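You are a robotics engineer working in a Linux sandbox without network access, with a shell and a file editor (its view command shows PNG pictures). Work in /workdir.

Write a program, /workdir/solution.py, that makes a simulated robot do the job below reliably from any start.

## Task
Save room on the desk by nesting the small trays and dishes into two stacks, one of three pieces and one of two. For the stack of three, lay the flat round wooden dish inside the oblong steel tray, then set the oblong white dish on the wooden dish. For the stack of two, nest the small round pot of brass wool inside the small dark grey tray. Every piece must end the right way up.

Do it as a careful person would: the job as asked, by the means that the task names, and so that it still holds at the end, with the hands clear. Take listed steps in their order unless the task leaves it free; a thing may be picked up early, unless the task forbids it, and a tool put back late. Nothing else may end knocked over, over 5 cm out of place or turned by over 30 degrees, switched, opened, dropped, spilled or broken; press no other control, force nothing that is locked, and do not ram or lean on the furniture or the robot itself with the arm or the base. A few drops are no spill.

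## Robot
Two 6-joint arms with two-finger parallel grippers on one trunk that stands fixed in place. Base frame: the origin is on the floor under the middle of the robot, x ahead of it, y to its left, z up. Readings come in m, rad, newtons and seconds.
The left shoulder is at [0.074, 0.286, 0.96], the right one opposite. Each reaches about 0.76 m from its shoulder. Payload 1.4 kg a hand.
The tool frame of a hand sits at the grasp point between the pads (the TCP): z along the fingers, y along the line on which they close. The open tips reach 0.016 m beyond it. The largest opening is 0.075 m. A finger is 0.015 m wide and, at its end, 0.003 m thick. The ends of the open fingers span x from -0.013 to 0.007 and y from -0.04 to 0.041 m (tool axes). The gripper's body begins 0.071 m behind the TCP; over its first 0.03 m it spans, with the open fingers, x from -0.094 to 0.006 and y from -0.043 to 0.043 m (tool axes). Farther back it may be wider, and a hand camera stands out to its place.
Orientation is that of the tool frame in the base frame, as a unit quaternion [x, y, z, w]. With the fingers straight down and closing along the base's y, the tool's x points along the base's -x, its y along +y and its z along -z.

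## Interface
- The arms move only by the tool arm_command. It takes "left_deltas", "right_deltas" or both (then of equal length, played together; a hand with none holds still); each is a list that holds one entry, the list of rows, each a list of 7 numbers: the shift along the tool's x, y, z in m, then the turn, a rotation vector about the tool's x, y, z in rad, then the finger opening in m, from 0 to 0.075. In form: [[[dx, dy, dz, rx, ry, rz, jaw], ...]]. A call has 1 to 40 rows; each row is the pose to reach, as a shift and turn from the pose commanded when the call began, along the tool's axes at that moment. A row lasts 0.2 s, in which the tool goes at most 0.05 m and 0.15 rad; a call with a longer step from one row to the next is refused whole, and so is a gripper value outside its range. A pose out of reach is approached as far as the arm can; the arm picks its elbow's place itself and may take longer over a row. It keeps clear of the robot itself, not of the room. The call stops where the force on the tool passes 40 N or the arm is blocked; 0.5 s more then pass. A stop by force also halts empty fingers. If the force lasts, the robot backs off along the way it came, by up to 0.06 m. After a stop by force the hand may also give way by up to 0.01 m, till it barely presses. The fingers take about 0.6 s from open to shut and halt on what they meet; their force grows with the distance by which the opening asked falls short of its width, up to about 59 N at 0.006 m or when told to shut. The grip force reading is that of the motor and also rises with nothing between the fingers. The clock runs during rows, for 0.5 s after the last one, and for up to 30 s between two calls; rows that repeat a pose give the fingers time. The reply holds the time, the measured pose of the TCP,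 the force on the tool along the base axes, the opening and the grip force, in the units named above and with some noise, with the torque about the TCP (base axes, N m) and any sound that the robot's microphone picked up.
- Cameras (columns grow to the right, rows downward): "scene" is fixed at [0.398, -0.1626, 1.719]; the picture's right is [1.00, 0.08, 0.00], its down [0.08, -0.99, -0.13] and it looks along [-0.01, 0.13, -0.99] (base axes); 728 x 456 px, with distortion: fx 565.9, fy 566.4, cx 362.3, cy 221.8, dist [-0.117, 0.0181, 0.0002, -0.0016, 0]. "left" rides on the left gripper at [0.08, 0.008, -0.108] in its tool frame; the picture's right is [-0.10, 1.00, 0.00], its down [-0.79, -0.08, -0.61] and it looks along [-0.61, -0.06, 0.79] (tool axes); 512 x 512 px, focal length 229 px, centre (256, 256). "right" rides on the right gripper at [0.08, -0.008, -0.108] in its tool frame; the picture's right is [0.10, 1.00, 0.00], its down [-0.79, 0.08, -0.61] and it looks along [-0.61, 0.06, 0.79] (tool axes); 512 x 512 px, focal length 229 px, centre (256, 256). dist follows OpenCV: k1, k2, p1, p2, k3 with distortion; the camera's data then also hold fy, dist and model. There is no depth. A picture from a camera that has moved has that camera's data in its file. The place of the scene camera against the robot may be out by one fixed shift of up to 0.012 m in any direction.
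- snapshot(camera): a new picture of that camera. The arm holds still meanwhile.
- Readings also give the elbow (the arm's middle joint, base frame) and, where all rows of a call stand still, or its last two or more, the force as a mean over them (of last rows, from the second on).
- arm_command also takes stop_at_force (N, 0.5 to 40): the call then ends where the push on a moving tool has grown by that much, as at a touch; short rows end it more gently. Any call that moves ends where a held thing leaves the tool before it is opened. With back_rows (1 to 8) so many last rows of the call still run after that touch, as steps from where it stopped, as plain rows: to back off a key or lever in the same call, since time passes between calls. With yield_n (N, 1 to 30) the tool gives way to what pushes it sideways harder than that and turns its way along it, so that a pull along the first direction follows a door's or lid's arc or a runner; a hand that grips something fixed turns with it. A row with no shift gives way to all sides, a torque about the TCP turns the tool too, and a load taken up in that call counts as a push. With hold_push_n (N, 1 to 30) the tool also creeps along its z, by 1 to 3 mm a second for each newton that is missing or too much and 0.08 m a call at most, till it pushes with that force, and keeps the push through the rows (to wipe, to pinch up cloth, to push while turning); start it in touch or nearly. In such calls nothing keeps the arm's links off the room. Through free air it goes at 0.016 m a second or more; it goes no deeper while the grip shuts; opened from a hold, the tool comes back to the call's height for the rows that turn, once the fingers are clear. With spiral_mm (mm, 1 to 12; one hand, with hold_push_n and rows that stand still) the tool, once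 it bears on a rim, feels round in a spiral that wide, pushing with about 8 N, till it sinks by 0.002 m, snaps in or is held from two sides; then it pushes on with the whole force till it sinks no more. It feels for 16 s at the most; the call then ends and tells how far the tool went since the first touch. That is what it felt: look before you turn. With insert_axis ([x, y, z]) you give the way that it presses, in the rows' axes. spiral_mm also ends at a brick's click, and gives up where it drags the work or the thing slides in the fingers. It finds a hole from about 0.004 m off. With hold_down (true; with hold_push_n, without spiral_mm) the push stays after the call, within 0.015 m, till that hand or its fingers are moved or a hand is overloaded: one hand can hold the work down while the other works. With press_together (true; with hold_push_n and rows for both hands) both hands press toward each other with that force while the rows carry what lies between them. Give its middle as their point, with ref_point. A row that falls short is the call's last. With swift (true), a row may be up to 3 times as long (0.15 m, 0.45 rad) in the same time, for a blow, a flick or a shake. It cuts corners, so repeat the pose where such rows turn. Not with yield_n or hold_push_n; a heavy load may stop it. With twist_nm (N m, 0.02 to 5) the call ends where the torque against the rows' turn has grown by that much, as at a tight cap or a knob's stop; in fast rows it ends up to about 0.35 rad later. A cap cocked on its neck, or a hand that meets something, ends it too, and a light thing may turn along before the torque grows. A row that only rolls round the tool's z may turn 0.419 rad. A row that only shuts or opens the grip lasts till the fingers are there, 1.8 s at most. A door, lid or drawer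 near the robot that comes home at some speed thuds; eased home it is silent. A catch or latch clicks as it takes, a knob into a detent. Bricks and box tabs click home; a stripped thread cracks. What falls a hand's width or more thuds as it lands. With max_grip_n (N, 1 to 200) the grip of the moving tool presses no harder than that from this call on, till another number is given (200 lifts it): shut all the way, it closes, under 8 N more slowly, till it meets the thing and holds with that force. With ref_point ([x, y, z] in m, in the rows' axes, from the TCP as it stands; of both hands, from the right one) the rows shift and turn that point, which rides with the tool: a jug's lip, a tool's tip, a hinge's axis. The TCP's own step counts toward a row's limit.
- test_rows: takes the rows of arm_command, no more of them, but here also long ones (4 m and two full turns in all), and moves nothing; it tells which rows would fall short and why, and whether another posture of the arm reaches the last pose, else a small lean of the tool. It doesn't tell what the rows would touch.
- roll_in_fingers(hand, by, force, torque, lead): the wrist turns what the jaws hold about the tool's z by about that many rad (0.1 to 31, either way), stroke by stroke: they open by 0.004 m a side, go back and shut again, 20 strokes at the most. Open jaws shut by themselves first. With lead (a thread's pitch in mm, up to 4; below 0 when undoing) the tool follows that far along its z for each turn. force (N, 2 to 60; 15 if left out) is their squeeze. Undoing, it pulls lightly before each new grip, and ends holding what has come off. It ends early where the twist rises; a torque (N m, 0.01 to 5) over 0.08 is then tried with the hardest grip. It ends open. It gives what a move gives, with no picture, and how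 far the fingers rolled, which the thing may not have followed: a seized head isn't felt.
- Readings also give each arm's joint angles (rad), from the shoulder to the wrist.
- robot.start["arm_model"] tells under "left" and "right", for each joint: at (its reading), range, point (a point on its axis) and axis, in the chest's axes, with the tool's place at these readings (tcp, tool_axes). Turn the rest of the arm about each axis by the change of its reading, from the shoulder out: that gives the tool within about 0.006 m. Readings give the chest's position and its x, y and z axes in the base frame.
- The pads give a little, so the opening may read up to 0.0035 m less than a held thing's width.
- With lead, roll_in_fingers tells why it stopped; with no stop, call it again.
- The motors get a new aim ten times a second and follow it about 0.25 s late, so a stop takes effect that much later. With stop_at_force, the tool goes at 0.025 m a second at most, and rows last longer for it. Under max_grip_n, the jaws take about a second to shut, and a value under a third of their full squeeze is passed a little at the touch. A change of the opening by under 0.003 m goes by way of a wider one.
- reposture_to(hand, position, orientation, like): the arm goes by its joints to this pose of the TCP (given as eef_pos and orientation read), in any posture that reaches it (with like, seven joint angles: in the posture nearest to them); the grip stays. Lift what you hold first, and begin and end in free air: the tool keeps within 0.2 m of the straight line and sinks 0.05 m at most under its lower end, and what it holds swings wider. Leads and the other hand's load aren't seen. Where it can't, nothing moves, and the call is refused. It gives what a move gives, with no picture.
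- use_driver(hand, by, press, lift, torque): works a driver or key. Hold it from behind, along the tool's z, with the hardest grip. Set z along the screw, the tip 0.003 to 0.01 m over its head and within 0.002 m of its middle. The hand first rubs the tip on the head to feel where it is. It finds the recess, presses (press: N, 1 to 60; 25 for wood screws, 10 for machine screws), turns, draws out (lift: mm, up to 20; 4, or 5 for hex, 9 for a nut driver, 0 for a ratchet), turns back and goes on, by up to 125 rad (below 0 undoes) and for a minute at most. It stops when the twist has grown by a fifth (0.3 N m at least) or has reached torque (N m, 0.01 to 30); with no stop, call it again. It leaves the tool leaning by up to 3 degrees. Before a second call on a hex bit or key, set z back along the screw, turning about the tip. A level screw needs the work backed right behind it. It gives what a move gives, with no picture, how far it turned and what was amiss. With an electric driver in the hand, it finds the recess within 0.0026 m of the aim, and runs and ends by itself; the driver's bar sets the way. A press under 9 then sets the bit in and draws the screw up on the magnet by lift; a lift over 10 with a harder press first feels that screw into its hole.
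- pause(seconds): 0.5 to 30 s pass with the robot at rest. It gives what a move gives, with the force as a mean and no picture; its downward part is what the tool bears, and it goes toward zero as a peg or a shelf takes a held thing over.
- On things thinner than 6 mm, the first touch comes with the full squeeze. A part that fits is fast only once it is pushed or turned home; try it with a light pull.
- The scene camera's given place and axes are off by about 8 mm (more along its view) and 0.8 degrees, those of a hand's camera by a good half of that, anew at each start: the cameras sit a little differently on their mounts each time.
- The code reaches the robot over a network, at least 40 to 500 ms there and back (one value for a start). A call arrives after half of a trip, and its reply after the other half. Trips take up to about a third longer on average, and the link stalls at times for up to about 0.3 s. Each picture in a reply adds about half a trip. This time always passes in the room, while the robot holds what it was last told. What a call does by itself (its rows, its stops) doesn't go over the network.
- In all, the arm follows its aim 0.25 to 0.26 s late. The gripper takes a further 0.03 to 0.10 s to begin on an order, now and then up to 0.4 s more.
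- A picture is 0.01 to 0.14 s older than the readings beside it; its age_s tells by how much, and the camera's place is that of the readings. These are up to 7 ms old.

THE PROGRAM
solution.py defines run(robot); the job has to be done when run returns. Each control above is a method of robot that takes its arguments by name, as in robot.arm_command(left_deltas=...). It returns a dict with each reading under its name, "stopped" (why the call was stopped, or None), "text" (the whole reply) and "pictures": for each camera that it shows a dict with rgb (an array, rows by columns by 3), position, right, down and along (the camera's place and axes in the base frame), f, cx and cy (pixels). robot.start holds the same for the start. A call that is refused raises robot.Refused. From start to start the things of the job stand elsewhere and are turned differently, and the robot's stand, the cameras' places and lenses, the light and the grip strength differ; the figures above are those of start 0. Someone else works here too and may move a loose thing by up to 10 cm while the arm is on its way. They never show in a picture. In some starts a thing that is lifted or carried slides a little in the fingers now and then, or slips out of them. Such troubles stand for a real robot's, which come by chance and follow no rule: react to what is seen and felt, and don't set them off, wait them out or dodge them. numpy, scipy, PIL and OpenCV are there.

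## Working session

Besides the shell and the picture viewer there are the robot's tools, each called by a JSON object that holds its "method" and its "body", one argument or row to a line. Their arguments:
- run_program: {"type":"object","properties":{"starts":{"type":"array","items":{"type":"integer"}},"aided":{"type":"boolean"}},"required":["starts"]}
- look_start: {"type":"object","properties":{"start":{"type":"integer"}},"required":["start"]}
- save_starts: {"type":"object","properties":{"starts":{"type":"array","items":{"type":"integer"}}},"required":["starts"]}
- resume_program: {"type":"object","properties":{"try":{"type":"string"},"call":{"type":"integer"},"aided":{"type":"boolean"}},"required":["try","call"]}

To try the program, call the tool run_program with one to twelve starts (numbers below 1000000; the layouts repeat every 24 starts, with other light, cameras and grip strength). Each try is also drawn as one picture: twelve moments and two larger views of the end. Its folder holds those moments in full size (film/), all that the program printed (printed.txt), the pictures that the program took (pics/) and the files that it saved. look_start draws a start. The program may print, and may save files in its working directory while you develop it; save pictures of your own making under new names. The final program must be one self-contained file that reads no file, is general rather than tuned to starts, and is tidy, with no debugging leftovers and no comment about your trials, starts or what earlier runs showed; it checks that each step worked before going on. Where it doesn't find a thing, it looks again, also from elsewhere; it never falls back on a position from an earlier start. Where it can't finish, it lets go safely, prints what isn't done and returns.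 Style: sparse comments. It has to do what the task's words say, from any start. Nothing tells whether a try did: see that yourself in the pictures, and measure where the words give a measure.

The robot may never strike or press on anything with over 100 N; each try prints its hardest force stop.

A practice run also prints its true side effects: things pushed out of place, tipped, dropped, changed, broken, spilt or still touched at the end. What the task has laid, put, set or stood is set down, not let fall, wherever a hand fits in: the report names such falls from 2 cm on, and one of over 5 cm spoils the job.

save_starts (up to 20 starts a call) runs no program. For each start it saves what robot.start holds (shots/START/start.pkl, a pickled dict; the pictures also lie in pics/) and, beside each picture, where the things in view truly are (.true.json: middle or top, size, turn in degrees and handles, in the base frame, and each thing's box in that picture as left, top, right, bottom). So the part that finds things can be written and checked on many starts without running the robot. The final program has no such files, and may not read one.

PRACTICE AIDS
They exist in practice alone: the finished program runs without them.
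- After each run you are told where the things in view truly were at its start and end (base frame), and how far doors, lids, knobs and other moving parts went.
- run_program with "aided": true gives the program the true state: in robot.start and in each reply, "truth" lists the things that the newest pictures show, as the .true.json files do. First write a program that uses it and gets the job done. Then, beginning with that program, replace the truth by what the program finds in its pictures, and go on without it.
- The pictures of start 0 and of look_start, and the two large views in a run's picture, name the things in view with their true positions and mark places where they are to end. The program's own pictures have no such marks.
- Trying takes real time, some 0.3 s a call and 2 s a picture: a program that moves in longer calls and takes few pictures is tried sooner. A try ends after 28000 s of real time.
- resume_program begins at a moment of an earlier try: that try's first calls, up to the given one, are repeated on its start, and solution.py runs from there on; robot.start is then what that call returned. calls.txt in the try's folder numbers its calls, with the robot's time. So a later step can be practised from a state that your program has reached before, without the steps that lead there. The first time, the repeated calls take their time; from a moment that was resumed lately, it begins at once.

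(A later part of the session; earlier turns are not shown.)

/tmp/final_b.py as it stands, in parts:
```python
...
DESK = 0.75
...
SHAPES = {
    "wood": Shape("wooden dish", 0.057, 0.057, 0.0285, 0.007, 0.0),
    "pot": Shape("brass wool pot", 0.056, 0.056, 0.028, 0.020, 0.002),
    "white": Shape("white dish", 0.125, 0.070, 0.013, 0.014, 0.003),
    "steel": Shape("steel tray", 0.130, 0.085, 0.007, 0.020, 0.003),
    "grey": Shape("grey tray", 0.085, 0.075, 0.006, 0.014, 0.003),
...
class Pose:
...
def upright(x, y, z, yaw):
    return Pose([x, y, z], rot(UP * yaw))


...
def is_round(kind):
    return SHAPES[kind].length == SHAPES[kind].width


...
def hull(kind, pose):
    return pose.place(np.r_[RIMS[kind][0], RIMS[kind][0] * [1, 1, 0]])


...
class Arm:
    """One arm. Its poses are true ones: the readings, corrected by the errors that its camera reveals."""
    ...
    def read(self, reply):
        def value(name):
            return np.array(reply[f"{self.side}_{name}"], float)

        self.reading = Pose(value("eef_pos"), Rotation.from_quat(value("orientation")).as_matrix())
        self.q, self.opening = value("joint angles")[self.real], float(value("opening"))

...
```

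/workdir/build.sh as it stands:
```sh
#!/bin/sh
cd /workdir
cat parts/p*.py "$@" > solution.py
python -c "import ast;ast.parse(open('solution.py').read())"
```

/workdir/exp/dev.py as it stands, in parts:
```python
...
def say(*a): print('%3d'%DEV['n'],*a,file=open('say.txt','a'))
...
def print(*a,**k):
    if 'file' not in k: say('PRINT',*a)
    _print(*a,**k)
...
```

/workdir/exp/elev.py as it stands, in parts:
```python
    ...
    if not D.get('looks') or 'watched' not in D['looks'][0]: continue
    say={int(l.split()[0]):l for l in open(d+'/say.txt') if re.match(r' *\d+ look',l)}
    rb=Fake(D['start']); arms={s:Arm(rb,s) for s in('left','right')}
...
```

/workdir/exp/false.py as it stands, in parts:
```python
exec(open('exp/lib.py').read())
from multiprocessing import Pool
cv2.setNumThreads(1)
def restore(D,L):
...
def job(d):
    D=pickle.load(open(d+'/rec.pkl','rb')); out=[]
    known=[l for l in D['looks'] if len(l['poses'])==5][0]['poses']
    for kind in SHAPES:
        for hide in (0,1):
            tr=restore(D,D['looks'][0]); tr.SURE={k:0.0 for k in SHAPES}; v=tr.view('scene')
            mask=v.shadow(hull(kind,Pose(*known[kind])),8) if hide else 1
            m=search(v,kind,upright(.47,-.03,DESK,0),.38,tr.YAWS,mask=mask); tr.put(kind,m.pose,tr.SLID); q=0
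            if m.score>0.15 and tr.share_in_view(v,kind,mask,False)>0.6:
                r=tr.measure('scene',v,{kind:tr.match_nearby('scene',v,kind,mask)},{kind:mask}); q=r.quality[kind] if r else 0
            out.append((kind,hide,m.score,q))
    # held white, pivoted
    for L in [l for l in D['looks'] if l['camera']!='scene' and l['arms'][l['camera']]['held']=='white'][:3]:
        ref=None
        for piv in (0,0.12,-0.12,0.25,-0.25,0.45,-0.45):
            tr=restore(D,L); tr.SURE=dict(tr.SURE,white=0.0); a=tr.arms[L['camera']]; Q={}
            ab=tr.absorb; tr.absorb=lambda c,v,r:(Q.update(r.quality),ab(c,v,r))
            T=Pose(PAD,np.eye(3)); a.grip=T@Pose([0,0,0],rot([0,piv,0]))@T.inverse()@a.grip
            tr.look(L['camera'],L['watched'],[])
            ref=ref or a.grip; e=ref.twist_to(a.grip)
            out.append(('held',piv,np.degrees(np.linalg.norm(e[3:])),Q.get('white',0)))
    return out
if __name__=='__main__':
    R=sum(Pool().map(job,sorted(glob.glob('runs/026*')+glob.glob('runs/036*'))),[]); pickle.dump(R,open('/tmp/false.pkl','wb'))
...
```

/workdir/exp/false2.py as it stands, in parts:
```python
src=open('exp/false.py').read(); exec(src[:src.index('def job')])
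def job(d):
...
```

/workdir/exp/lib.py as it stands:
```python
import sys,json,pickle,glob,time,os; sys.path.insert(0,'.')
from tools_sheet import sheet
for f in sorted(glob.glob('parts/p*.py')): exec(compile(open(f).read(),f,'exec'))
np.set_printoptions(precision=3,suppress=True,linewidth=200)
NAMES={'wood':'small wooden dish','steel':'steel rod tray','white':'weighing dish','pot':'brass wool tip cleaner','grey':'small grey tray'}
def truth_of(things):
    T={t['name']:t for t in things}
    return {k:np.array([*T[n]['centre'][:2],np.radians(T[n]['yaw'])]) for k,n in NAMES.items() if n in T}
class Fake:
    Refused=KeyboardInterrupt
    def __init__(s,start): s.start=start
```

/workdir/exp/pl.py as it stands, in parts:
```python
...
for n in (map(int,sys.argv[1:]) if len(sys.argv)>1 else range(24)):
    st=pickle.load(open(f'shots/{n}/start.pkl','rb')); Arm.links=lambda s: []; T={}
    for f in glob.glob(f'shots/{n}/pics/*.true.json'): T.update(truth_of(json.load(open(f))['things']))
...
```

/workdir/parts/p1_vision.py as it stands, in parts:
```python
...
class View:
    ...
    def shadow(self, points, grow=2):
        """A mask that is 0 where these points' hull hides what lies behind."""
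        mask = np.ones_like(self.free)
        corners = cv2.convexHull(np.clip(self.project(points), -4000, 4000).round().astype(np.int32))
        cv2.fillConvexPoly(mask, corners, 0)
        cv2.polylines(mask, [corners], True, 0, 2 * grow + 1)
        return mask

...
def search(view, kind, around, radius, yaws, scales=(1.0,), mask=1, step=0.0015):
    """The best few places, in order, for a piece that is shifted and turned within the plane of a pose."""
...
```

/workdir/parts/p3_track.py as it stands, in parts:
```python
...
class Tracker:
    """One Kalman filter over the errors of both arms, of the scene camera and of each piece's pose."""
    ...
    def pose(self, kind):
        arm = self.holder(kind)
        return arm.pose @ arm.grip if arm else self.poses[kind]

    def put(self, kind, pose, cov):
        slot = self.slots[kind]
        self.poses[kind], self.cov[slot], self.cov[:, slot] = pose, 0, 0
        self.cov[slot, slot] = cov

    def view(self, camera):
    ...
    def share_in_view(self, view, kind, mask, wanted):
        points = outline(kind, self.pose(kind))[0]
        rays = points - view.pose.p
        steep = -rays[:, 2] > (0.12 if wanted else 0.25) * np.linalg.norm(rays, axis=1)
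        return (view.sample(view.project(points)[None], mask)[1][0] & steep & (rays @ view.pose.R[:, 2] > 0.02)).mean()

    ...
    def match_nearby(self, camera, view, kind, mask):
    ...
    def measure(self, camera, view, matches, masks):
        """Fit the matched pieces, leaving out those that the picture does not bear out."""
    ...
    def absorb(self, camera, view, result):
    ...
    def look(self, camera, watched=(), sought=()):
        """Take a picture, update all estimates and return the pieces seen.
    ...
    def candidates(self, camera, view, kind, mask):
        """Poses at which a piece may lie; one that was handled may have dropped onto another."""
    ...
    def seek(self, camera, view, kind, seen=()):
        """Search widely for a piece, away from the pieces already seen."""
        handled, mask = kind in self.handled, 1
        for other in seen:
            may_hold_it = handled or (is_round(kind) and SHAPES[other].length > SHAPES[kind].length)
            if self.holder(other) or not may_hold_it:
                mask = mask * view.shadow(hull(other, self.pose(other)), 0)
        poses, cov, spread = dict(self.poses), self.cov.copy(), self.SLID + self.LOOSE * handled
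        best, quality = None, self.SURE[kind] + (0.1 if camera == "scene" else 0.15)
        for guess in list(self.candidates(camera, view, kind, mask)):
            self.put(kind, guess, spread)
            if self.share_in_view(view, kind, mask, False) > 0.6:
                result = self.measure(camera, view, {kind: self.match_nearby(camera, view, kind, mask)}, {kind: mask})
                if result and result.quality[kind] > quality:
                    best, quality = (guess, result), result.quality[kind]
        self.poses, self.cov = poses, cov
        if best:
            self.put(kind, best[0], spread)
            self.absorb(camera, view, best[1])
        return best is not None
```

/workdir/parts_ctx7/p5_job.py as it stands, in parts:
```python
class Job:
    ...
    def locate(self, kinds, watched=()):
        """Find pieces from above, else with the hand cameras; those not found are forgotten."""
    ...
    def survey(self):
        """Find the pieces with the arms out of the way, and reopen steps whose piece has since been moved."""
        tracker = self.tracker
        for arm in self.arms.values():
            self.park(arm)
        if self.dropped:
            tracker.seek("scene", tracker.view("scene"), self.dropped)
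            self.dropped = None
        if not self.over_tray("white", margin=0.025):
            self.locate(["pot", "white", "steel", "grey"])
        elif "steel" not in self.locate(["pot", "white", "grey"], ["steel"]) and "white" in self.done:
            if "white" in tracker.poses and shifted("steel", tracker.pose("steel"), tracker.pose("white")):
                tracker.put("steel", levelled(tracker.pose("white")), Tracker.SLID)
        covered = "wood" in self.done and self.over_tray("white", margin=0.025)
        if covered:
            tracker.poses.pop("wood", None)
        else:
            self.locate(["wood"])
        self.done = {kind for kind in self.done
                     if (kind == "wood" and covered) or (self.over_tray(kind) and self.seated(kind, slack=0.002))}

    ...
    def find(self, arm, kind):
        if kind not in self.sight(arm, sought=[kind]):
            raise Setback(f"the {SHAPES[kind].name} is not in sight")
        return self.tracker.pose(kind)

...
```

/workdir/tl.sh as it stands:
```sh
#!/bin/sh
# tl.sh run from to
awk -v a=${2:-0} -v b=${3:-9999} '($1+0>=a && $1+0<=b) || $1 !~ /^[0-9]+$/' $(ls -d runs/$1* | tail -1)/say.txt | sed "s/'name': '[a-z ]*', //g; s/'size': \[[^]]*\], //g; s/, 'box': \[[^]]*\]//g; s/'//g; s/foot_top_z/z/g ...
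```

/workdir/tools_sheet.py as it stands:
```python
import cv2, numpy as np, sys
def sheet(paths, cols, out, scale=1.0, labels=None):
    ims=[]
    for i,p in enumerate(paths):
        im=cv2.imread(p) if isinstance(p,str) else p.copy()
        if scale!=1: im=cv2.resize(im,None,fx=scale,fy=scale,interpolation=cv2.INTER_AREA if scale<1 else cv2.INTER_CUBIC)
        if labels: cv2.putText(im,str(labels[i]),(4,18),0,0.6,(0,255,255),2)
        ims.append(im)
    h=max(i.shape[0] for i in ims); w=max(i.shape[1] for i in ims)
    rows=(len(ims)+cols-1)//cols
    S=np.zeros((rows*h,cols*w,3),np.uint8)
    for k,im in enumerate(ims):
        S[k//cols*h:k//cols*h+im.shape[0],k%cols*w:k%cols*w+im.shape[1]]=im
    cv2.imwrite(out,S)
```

```bash
cd /workdir && cat > exp/cands.py <<'EOF'
src=open('exp/false.py').read(); exec(src[:src.index('def job')])
def load(d):
    if d.startswith('shots'):
        st=pickle.load(open(d+'/start.pkl','rb')); r=st
        T=json.load(open(d+'/pics/000_scene.true.json')); T=T if isinstance(T,list) else T.get('things',T)
        known={k:v[:2] for k,v in truth_of(T).items()}
    else:
        D=pickle.load(open(d+'/rec.pkl','rb')); st=D['start']
        full=[l for l in D.get('looks') or [] if len(l['poses'])==5]
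        if not full or D['looks'][0]['n']!=3: return None
        known={k:v[0][:2] for k,v in full[0]['poses'].items()}; r=D['calls'][2][2]
    rb=Fake(st); arms={s:Arm(rb,s) for s in('left','right')}; tr=Tracker(rb,arms)
    if r is not st:
        for a in arms.values(): a.read(D['calls'][1][2])
    rb.snapshot=lambda camera: r
    return tr,known
def job(d):
    got=load(d); out=[]
    if not got: return out
    tr,known=got; v=tr.view('scene'); mask=1
    for kind in ('pot','white','grey','steel','wood'):
        best=None
        ms=search(v,kind,upright(.47,-.03,DESK,0),.38,tr.YAWS,mask=mask); cov=tr.cov.copy()
        for rank,m in enumerate(ms):
            if m.score<0.2: continue
            tr.put(kind,m.pose,tr.SLID); share=tr.share_in_view(v,kind,mask,False); q=0; r=None
            if share>0.6:
                r=tr.measure('scene',v,{kind:tr.match_nearby('scene',v,kind,mask)},{kind:mask}); q=r.quality[kind] if r else 0
            true=kind in known and np.linalg.norm(m.pose.p[:2]-known[kind])<0.035
            what=[k for k in known if np.linalg.norm(m.pose.p[:2]-known[k])<0.05]
            out.append((d,kind,rank,float(m.score),float(q),bool(true),float(share),what,m.pose.p[:2]))
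            if true and r and not best: best=(m.pose,r)
        tr.poses.pop(kind,None); tr.cov=cov
        if best:
            tr.put(kind,best[0],tr.SLID); tr.absorb('scene',v,best[1]); mask=mask*v.shadow(hull(kind,tr.pose(kind)),0)
    return out
if __name__=='__main__':
    runs={d.split('start')[1]:d for d in sorted(glob.glob('runs/*')) if os.path.exists(d+'/rec.pkl')}
    R=sum(Pool().map(job,list(runs.values())+sorted(glob.glob('shots/*')),1),[]); pickle.dump(R,open('/tmp/cands.pkl','wb'))
EOF
OMP_NUM_THREADS=1 OPENBLAS_NUM_THREADS=1 timeout 3000 python exp/cands.py; echo done
```

```text
Still running in the background as job /tmp/bash_jobs.1000/8d14cb90c84f (pid 10628).
```

```bash
cd /workdir && cat /tmp/bash_jobs.1000/8d14cb90c84f/std*; cat > exp/cands2.py <<'EOF'
import pickle,numpy as np,collections
R=pickle.load(open('/tmp/cands.pkl','rb'))
for src in ('runs','shots'):
  print(src,len({r[0] for r in R if r[0].startswith(src)}))
  for k in ('pot','white','grey','steel','wood'):
    G=collections.defaultdict(list)
    for r in R:
        if r[1]==k and r[0].startswith(src): G[r[0]].append(r)
    T=np.array([max([(r[4],r[3]) for r in g if r[5]]) for g in G.values() if any(r[5] and r[6]>0.6 for r in g)])
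    F=sorted([r for g in G.values() for r in g if not r[5] and r[3]>0.25],key=lambda r:-r[4])
    print(' ',k,'true',len(T),'low q',np.round(np.sort(T[:,0])[:5],2),'low score',np.round(np.sort(T[:,1])[:3],2),'| false n',len(F),'>.65:',sum(r[4]>.65 for r in F),[(round(r[3],2),round(r[4],2),*r[7]) for r in F[:4]])
    for d,g in G.items():
        if not g[0][5] and g[0][3]>0.25 and (g[0][4]>0.6 or src=='runs'): print('     first is false',d,[(round(r[3],2),round(r[4],2),'T' if r[5] else r[7] or np.round(r[8],2).tolist()) for r in g])
EOF
python exp/cands2.py | cut -c1-220
```

```text
done
runs 59
  pot true 59 low q [0.79 0.81 0.81 0.87 0.9 ] low score [0.42 0.57 0.57] | false n 0 >.65: 0 []
  white true 59 low q [0.93 0.93 0.93 0.94 0.94] low score [0.61 0.63 0.64] | false n 116 >.65: 26 [(0.5, 0.93, 'steel'), (0.65, 0.89, 'steel'), (0.54, 0.88, 'steel'), (0.35, 0.78)]
  grey true 59 low q [0.74 0.87 0.88 0.9  0.91] low score [0.43 0.44 0.44] | false n 103 >.65: 28 [(0.28, 0.78, 'steel'), (0.33, 0.77, 'steel'), (0.4, 0.77, 'steel'), (0.26, 0.76, 'steel')]
  steel true 59 low q [0.64 0.71 0.74 0.76 0.79] low score [0.43 0.46 0.46] | false n 113 >.65: 14 [(0.29, 0.8), (0.38, 0.8), (0.38, 0.79), (0.37, 0.79)]
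  wood true 59 low q [0.43 0.48 0.5  0.52 0.52] low score [0.57 0.64 0.64] | false n 0 >.65: 0 []
shots 60
  pot true 55 low q [0.77 0.83 0.87 0.88 0.89] low score [0.39 0.45 0.46] | false n 1 >.65: 1 [(0.63, 0.95, 'pot')]
     first is false shots/2017 [(0.63, 0.95, ['pot'])]
  white true 39 low q [0.91 0.91 0.94 0.94 0.94] low score [0.35 0.39 0.41] | false n 116 >.65: 29 [(0.31, 0.8), (0.35, 0.78), (0.35, 0.77), (0.46, 0.73)]
     first is false shots/0 [(0.49, 0.66, ['steel']), (0.46, 1.0, 'T'), (0.46, 0.65, [0.8, 0.06])]
     first is false shots/1 [(0.44, 0.67, [0.83, 0.06]), (0.44, 0.62, [0.7, -0.04]), (0.21, 0.59, [0.78, 0.11])]
     first is false shots/11 [(0.46, 0.6, [0.74, 0.01]), (0.45, 0.6, [0.84, 0.06]), (0.22, 0.57, [0.79, 0.12])]
     first is false shots/13 [(0.46, 0.66, [0.81, 0.1]), (0.44, 0.73, [0.76, -0.0]), (0.32, 0.0, 'T')]
     first is false shots/17 [(0.45, 0.67, ['steel']), (0.44, 0.58, [0.7, -0.04]), (0.39, 0.96, 'T')]
     first is false shots/18 [(0.43, 0.67, [0.77, 0.01]), (0.42, 0.64, [0.82, 0.11]), (0.21, 0.63, [0.71, 0.06])]
     first is false shots/2000 [(0.43, 0.62, [0.76, 0.12]), (0.42, 0.63, [0.66, 0.02]), (0.33, 0.64, ['steel'])]
     first is false shots/2003 [(0.42, 0.62, [0.73, 0.01]), (0.27, 0.0, 'T'), (0.25, 0.76, ['steel'])]
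     first is false shots/2005 [(0.45, 0.66, [0.75, 0.02]), (0.43, 0.68, [0.82, 0.08]), (0.27, 0.56, [0.47, 0.34])]
     first is false shots/2011 [(0.45, 0.62, [0.79, -0.03]), (0.31, 0.0, [0.55, 0.31]), (0.29, 0.0, 'T')]
     first is false shots/2013 [(0.47, 0.67, [0.75, -0.02]), (0.45, 0.62, [0.81, 0.08]), (0.29, 0.0, 'T')]
     first is false shots/2014 [(0.45, 0.63, [0.71, 0.04]), (0.35, 0.77, [0.77, 0.13]), (0.26, 0.0, ['steel'])]
     first is false shots/2015 [(0.47, 0.63, [0.79, -0.03]), (0.46, 0.97, 'T'), (0.25, 0.0, [0.56, 0.3])]
     first is false shots/2017 [(0.42, 0.6, [0.72, -0.05]), (0.4, 0.6, [0.81, 0.05])]
     first is false shots/21 [(0.46, 0.64, [0.72, -0.01]), (0.44, 0.61, [0.82, 0.09])]
     first is false shots/24 [(0.54, 0.72, ['steel']), (0.54, 0.94, 'T'), (0.46, 0.64, [0.83, 0.06])]
     first is false shots/25 [(0.46, 0.64, [0.82, 0.05]), (0.39, 0.57, [0.68, -0.05]), (0.25, 0.0, 'T')]
     first is false shots/37 [(0.45, 0.6, [0.72, 0.0]), (0.43, 0.58, [0.82, 0.11])]
     first is false shots/39 [(0.46, 0.66, [0.76, -0.04]), (0.43, 0.94, 'T'), (0.22, 0.0, [0.54, 0.24])]
     first is false shots/4 [(0.45, 0.65, [0.81, -0.03])]
  grey true 59 low q [0.76 0.83 0.83 0.85 0.9 ] low score [0.47 0.47 0.5 ] | false n 94 >.65: 25 [(0.3, 0.97, 'steel'), (0.55, 0.97, 'grey'), (0.45, 0.79, 'steel'), (0.4, 0.79, 'steel')]
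     first is false shots/2017 [(0.55, 0.97, ['grey']), (0.37, 0.59, [0.54, -0.36]), (0.25, 0.0, ['wood'])]
  steel true 49 low q [0.55 0.68 0.74 0.77 0.81] low score [0.25 0.27 0.29] | false n 121 >.65: 11 [(0.4, 0.8), (0.36, 0.78), (0.35, 0.76, 'steel'), (0.36, 0.76)]
     first is false shots/2005 [(0.29, 0.68, [0.47, 0.33]), (0.26, 0.0, [0.48, -0.16]), (0.26, 0.0, [0.65, -0.34])]
     first is false shots/2017 [(0.35, 0.76, ['steel']), (0.31, 0.0, [0.55, -0.38]), (0.31, 0.0, ['grey'])]
     first is false shots/2018 [(0.49, 0.62, [0.51, -0.38]), (0.35, 0.84, 'T'), (0.28, 0.0, [0.61, -0.36])]
  wood true 57 low q [0.48 0.48 0.5  0.57 0.6 ] low score [0.29 0.53 0.61] | false n 1 >.65: 1 [(0.68, 0.7, 'wood')]
     first is false shots/2017 [(0.68, 0.7, ['wood'])]
```

```bash
cd /workdir && cat > exp/cands3.py <<'EOF'
import pickle,numpy as np,collections
R=pickle.load(open('/tmp/cands.pkl','rb'))
for w in (0,1,2):
  print('merit = q +',w,'* score')
  for k in ('white','grey','steel'):
    G=collections.defaultdict(list)
    for r in R:
        if r[1]==k and r[0].startswith('runs'): G[r[0]].append(r)
    for lab,sel in (('vs steel',lambda r:'steel' in r[7]),('vs other',lambda r:'steel' not in r[7])):
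        M=[]
        for d,g in G.items():
            t=max(r[4]+w*r[3] for r in g if r[5]); f=[r[4]+w*r[3] for r in g if not r[5] and sel(r) and r[3]>0.25]
            if f: M.append((round((t-max(f))/(1+w),2),d[9:]))
        print('  ',k,lab,sorted(M)[:4])
EOF
python exp/cands3.py
```

```text
merit = q + 0 * score
   white vs steel [(0.05, 'start46'), (0.06, 'start48'), (0.08, 'start1018'), (0.23, 'start34')]
   white vs other [(0.19, 'start20'), (0.22, 'start23'), (0.26, 'start39'), (0.29, 'start1')]
   grey vs steel [(0.16, 'start44'), (0.16, 'start50'), (0.16, 'start56'), (0.2, 'start32')]
   grey vs other [(0.3, 'start1017'), (0.3, 'start18'), (0.34, 'start42'), (0.41, 'start52')]
   steel vs steel []
   steel vs other [(0.03, 'start1023'), (0.08, 'start18'), (0.09, 'start20'), (0.11, 'start23')]
merit = q + 1 * score
   white vs steel [(0.03, 'start46'), (0.12, 'start48'), (0.18, 'start1018'), (0.21, 'start20')]
   white vs other [(0.27, 'start46'), (0.28, 'start37'), (0.28, 'start44'), (0.29, 'start1013')]
   grey vs steel [(0.1, 'start50'), (0.14, 'start21'), (0.16, 'start43'), (0.18, 'start38')]
   grey vs other [(0.29, 'start42'), (0.3, 'start18'), (0.31, 'start1017'), (0.38, 'start52')]
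   steel vs steel []
   steel vs other [(0.09, 'start1023'), (0.1, 'start18'), (0.17, 'start58'), (0.2, 'start20')]
merit = q + 2 * score
   white vs steel [(0.02, 'start46'), (0.14, 'start48'), (0.19, 'start20'), (0.2, 'start3')]
   white vs other [(0.25, 'start37'), (0.25, 'start44'), (0.25, 'start46'), (0.28, 'start0')]
   grey vs steel [(0.08, 'start50'), (0.11, 'start21'), (0.14, 'start43'), (0.16, 'start38')]
   grey vs other [(0.27, 'start42'), (0.3, 'start18'), (0.31, 'start1017'), (0.35, 'start1')]
   steel vs steel []
   steel vs other [(0.1, 'start1023'), (0.11, 'start18'), (0.19, 'start58'), (0.21, 'start40')]
```

```bash
cd /workdir && python - <<'EOF'
p=open('parts/p3_track.py').read()
a=p.index("        best, quality = None, self.SURE")
p=p[:a]+'''        finds = []
        for guess in list(self.candidates(camera, view, kind, mask)):
            self.put(kind, guess, spread)
            if self.share_in_view(view, kind, mask, False) > 0.6:
                match = self.match_nearby(camera, view, kind, mask)
                result = self.measure(camera, view, {kind: match}, {kind: mask})
                if result:
                    finds.append((result.quality[kind] + 0.5 * match.score, guess, result))
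        self.poses, self.cov = poses, cov
        _, guess, result = max(finds, key=lambda find: find[0], default=(0, None, None))
        doubt = (0.1 if camera == "scene" else 0.15) * (handled or not is_round(kind))
        if not result or result.quality[kind] < self.SURE[kind] + doubt:
            return False
        self.put(kind, guess, spread)
        self.absorb(camera, view, result)
        return True
'''
open('parts/p3_track.py','w').write(p)
p=open('parts/p5_job.py').read()
p=p.replace('self.locate(["pot", "white", "steel", "grey"])','self.locate(["pot", "grey", "steel", "white"])')
p=p.replace('self.locate(["pot", "white", "grey"], ["steel"])','self.locate(["pot", "grey", "white"], ["steel"])')
open('parts/p5_job.py','w').write(p)
EOF
cat > exp/first.py <<'EOF'
src=open('exp/cands.py').read(); exec(src[:src.index('def job(d):\n    got')])
def job(d):
    got=load(d); out=[]
    if not got: return out
    tr,known=got; log=[]; m0=tr.measure; n0=tr.match_nearby; last={}
    def near(c,v,k,m): last[k]=n0(c,v,k,m); return last[k]
    def meas(c,v,ms,mk):
        r=m0(c,v,ms,mk)
        if r and len(ms)==1:
            k=list(ms)[0]; log.append((k,np.linalg.norm(ms[k].pose.p[:2]-known[k])<0.035,r.quality[k]+0.5*ms[k].score,[o for o in known if np.linalg.norm(ms[k].pose.p[:2]-known[o])<0.05]))
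        return r
    tr.measure=meas; tr.match_nearby=near; t=time.process_time()
    seen=tr.look('scene',(),['pot','grey','steel','white']); seen=tr.look('scene',(),['wood'])
    for k in SHAPES:
        T=max([l[2] for l in log if l[0]==k and l[1]],default=0); F=max([(l[2],l[3]) for l in log if l[0]==k and not l[1]],default=(0,[]))
        out.append((d,k,'missing' if k not in tr.poses else 'ok' if np.linalg.norm(tr.pose(k).p[:2]-known[k])<0.035 else 'WRONG',T-F[0],F[1],time.process_time()-t))
    return out
if __name__=='__main__':
    runs={d.split('start')[1]:d for d in sorted(glob.glob('runs/*')) if os.path.exists(d+'/rec.pkl')}
    R=sum(Pool().map(job,list(runs.values()),1),[])
    print(len(R)//5,'time',np.mean([r[5] for r in R]),[r[:3] for r in R if r[2]!='ok'])
    for k in SHAPES: print(k,[(r[0][9:],round(float(r[3]),2),*r[4]) for r in sorted([r for r in R if r[1]==k],key=lambda r:r[3])[:4]])
EOF
OMP_NUM_THREADS=1 OPENBLAS_NUM_THREADS=1 timeout 570 python exp/first.py
```

```text
59 time 11.344232886433899 [('runs/036_start1023', 'steel', 'missing')]
wood [('start36', 0.82), ('start1021', 0.84), ('start29', 0.85), ('start60', 0.85)]
pot [('start1', 1.03), ('start51', 1.09), ('start47', 1.12), ('start7', 1.18)]
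white [('start1022', 1.29), ('start1023', 1.3), ('start46', 1.3), ('start48', 1.31)]
steel [('start18', 0.17), ('start1023', 0.86), ('start1', 0.94), ('start58', 1.02)]
grey [('start50', 0.2, 'steel'), ('start43', 0.26, 'steel'), ('start4', 0.27, 'steel'), ('start21', 0.3, 'steel')]
```

```bash
cd /workdir && cat > exp/drops.py <<'EOF'
import sys,re
exec(open('exp/lib.py').read().replace("parts/p*",sys.argv[1]+"/p*"))
src=open('exp/false.py').read(); exec(src[src.index('from multi'):src.index('def job')])
cases=[]
for d in sorted(glob.glob('runs/*')):
    if not os.path.exists(d+'/rec.pkl'): continue
    for line in open(d+'/say.txt'):
        m=re.match(r' *(\d+) SEEK (\w) (\w+)',line)
        if m: cases.append((d,int(m[1]),m[2],m[3]))
out={}
for d,n,c,kind in cases:
    D=pickle.load(open(d+'/rec.pkl','rb')); Ls=D.get('looks') or []
    prev=[l for l in Ls if l['n']<=n and kind in l['poses']]; nxt=[l for l in Ls if l['n']>=n]
    if not prev or not nxt: continue
    try: tr=restore(D,dict(nxt[0],n=n))
    except Exception as e: continue
    tr.poses[kind]=Pose(*prev[-1]['poses'][kind]); cam={'s':'scene','l':'left','r':'right'}[c]; t=time.time()
    ok=tr.seek(cam,tr.view(cam),kind); p=tr.pose(kind)
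    T=truth_of(D['calls'][n-1][2].get('truth') or []).get(kind)
    print(d[5:],n,c,kind,ok,*( ['%.0f %.0f z%.1f l%.0f'%(*p.p[:2]*1e3,(p.p[2]-DESK)*1e3,np.degrees(p.lean)),'' if T is None else 'e%.0f'%(np.linalg.norm(T[:2]-p.p[:2])*1e3)] if ok else []),flush=True)
EOF
export OMP_NUM_THREADS=1 OPENBLAS_NUM_THREADS=1; (timeout 560 python exp/drops.py parts_ctx7 > /tmp/d_old.txt 2>&1 &  timeout 560 python exp/drops.py parts > /tmp/d_new.txt 2>&1; wait); wc -l /tmp/d_old.txt /tmp/d_new.txt; diff /tmp/d_old.txt /tmp/d_new.txt; cut -c1-80 /tmp/d_new.txt | head -40
```

```text
  53 /tmp/d_old.txt
  53 /tmp/d_new.txt
 106 total
3c3
< 021_start34 204 s wood True 424 37 z2.5 l1 e10
---
> 021_start34 204 s wood True 424 37 z2.6 l1 e10
8c8
< 021_start37 33 s wood True 471 60 z12.0 l25 e9
---
> 021_start37 33 s wood True 471 60 z11.4 l24 e9
10c10
< 021_start37 190 s white True 385 147 z11.9 l20 e9
---
> 021_start37 190 s white True 385 147 z11.8 l20 e9
15,16c15,16
< 021_start37 296 s pot True 610 -63 z8.9 l15 e5
< 021_start38 258 s pot True 534 -61 z7.8 l16 e5
---
> 021_start37 296 s pot True 609 -63 z9.5 l15 e5
> 021_start38 258 s pot True 534 -61 z8.4 l17 e5
29c29
< 022_start39 167 s white True 471 80 z18.6 l16 e9
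---
> 022_start39 167 s white True 471 80 z18.0 l15 e9
43c43
< 026_start62 91 s pot True 543 -69 z9.1 l19 
---
> 026_start62 91 s pot True 543 -69 z9.3 l19 
021_start34 175 s wood True 442 32 z11.7 l17 e11
021_start34 202 s wood True 424 37 z2.3 l1 e10
021_start34 204 s wood True 424 37 z2.6 l1 e10
021_start34 212 l wood True 425 38 z4.3 l2 e10
021_start34 263 s white True 408 58 z19.6 l1 e12
021_start34 289 s white True 398 63 z19.6 l1 e11
021_start34 347 s pot True 566 -24 z2.7 l2 e11
021_start37 33 s wood True 471 60 z11.4 l24 e9
021_start37 56 s wood True 460 95 z12.3 l22 e9
021_start37 190 s white True 385 147 z11.8 l20 e9
021_start37 212 s white True 359 134 z11.1 l18 e9
021_start37 214 s wood True 446 111 z2.1 l3 e10
021_start37 229 l wood True 446 111 z4.2 l2 e10
021_start37 273 s pot True 551 -82 z-0.4 l2 e7
021_start37 296 s pot True 609 -63 z9.5 l15 e5
021_start38 258 s pot True 534 -61 z8.4 l17 e5
021_start38 285 s pot True 516 -84 z0.2 l1 e4
022_start17 27 s wood True 459 50 z20.2 l0 e3
022_start17 55 s wood True 485 106 z2.4 l1 e3
022_start17 63 l wood True 485 109 z3.5 l3 e2
022_start17 111 s white True 405 94 z12.0 l12 e0
022_start17 166 s pot True 533 -110 z3.3 l0 e3
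022_start38 26 s wood True 516 70 z4.0 l1 e8
022_start38 101 s wood True 509 72 z3.9 l1 e7
022_start38 159 s white True 454 40 z8.1 l15 e8
022_start38 215 s pot True 478 -144 z-0.3 l2 e6
022_start39 34 s wood True 551 18 z12.5 l22 e8
022_start39 104 s wood True 529 22 z12.6 l22 e6
022_start39 167 s white True 471 80 z18.0 l15 e9
022_start39 228 s pot True 606 -56 z9.2 l18 e7
024_start19 56 l wood True 541 36 z18.9 l5 e29
024_start20 55 l wood False
024_start20 57 l wood True 490 95 z4.6 l3 e5
024_start21 63 l wood False
024_start21 65 l wood False
024_start21 76 s wood True 480 57 z3.8 l0 e1
024_start23 82 l wood False
024_start23 84 l wood False
024_start23 87 l wood False
026_start52 90 s pot True 515 -95 z-0.5 l1 
```

```bash
cd /workdir && for x in 036_start1012:76:83 036_start1012:96:101 035_start23:126:131 026_start52:78:85 026_start62:79:86; do IFS=: read r a b <<< "$x"; echo "== $r"; W=140 ./tl.sh $r $a $b; done; grep -h "look r pot.*grip" runs/02[56]*/say.txt runs/036*/say.txt | sed -E 's/.*grip\(([^)]*)\).*/\1/' | python -c "
import sys,numpy as np
a=np.array([[float(x) for x in l.split(',')] for l in sys.stdin]); print(np.percentile(a,[5,25,50,75,95],axis=0))"
```

```text
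== 036_start1012
 76 look r pot q0.70 z0.1 l0.2
 77   jaw r 0.0 -> 54.4 53.0 F [-3.8, -1.5, 0.3] z 27.6
 78   move r to (454.1,-98.4,61.6) err (-3.3,-1.9,-7.1) (-0.9,1.1,0.1) e1.80 F [0.1, -0.1, -4.1] open 54.4 
 79   move r to (450.9,-100.4,62.4) err (-1.6,-1.0,-3.8) (-0.2,0.5,-0.0) e1.79 F [-0.5, -0.5, -3.0] open 54.4 
 80   move r to (449.3,-101.4,62.7) err (-0.9,-0.3,-0.5) (-0.2,0.2,-0.0) e1.78 F [-0.7, -0.3, -3.0] open 54.4 
 81 look r pot q0.68 z33.9 l2.6 grip(8.0,0.0,26.6)|white q1.00 z14.2 l5.6
 82 STOPPED stopped in row 10 (right hand): the held thing left the tool; the commanded pose is now the measured one
 82 PRINT Setback: the right arm was stopped (stopped in row 10 (right hand): the held thing left the tool; the commanded pose is now the me
 83   jaw r 5.0 -> 5.9 0.2 F [4.1, 1.5, -1.5] z 60.3
== 036_start1012
 96   move r to (502.4,-110.1,47.5) err (1.0,1.1,1.5) (0.0,-0.3,0.2) e1.74 F [-3.7, -0.6, 1.9] open 68.9 
 97   move r to (507.8,-107.5,27.3) err (-0.3,0.4,0.8) (-0.0,0.0,0.2) e1.72 F [-3.4, -1.8, 1.6] open 68.9 contact
 98 look r pot q0.69 z0.1 l1.1
 99   jaw r 0.0 -> 54.5 53.2 F [-2.9, -1.8, 1.2] z 28.5
100   move r to (510.1,-106.5,63.0) err (-1.0,0.2,-2.9) (-0.1,0.5,0.1) e1.68 F [-3.3, -1.0, -2.7] open 0.0 
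100 PRINT Setback: the brass wool pot slipped.
101   jaw r 5.0 -> 6.1 0.0 F [0.3, 0.1, -2.7] z 60.5
== 035_start23
126   move r to (520.4,-188.8,27.1) err (0.7,-1.4,-0.2) (-0.3,-0.2,0.1) e1.82 F [-3.1, -1.6, 0.9] open 68.7 contact
127 look r pot MISSING
128   jaw r 0.0 -> 54.3 50.0 F [-3.6, -0.4, 0.7] z 26.7
129   move r to (522.7,-190.3,60.8) err (-4.0,-1.8,-7.7) (-0.4,0.9,-0.2) e1.80 F [0.2, 0.3, -3.1] open 54.3 
130   move r to (518.6,-192.1,61.3) err (-2.5,0.2,-3.3) (-0.2,0.8,0.1) e1.79 F [-3.0, -1.7, -2.1] open 42.7 
130 PRINT Setback: the brass wool pot slipped.
131 STOPPED stopped in row 2 (right hand): the held thing left the tool; the commanded pose is now the measured one
== 026_start52
 78 look r pot q0.72 z0.0 l0.1
 79   jaw r 0.0 -> 54.5 52.5 F [-3.8, -1.4, 1.1] z 27.7
 80   move r to (458.0,-96.5,61.7) err (-4.5,-2.7,-6.6) (-0.5,0.8,-0.1) e1.82 F [0.5, -0.4, -3.2] open 54.5 
 81   move r to (453.5,-99.2,62.3) err (-2.1,-2.0,-4.0) (-0.5,0.7,-0.1) e1.81 F [0.1, -0.1, -3.1] open 54.5 
 82   move r to (451.4,-101.2,62.8) err (-0.4,-0.4,-0.9) (-0.0,-0.0,-0.0) e1.81 F [0.2, 0.2, -3.4] open 54.5 
 83 look r pot q0.83 z34.1 l1.9 grip(6.8,0.1,27.7)
 84 STOPPED stopped in row 10 (right hand): the held thing left the tool; the commanded pose is now the measured one
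 84 PRINT Setback: the right arm was stopped (stopped in row 10 (right hand): the held thing left the tool; the commanded pose is now the me
 85   jaw r 5.0 -> 6.0 0.0 F [-2.1, 0.0, -1.2] z 60.8
== 026_start62
 79   move r to (476.7,-146.4,27.1) err (0.5,-0.0,-2.2) (-0.1,-0.2,0.0) e1.98 F [-2.5, 0.5, 2.6] open 68.8 contact
 80 look r pot q0.78 z-0.1 l0.0
 81   jaw r 0.0 -> 54.7 58.2 F [-2.4, -0.8, 1.7] z 25.2
 82   move r to (478.4,-145.2,59.3) err (-0.9,-1.4,-5.5) (-0.3,1.0,-0.1) e1.93 F [-0.9, 0.1, -3.2] open 54.7 
 83   move r to (477.6,-146.6,59.9) err (-2.2,-1.2,-1.7) (-0.2,0.4,0.1) e1.93 F [-1.0, -0.5, -2.1] open 54.7 
 84 look r pot q0.84 z34.4 l0.5 grip(9.4,-0.0,22.2)
 85 STOPPED stopped in row 10 (right hand): the held thing left the tool; the commanded pose is now the measured one
 85 PRINT Setback: the right arm was stopped (stopped in row 10 (right hand): the held thing left the tool; the commanded pose is now the me
 86   jaw r 5.0 -> 5.9 0.1 F [-0.8, 0.3, -0.8] z 55.5
[[ 3.07 -0.1  22.4 ]
 [ 7.4   0.   23.7 ]
 [ 9.    0.   24.5 ]
 [10.95  0.1  25.4 ]
 [13.93 10.1  26.7 ]]
```

```bash
cd /workdir && ./build.sh && cp solution.py /tmp/final_c.py && awk 'length>120' solution.py | wc -l && (python -m pyflakes solution.py 2>&1 | head -3); ./build.sh exp/dev.py
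```

```text
0
python3.13: No module named pyflakes
```

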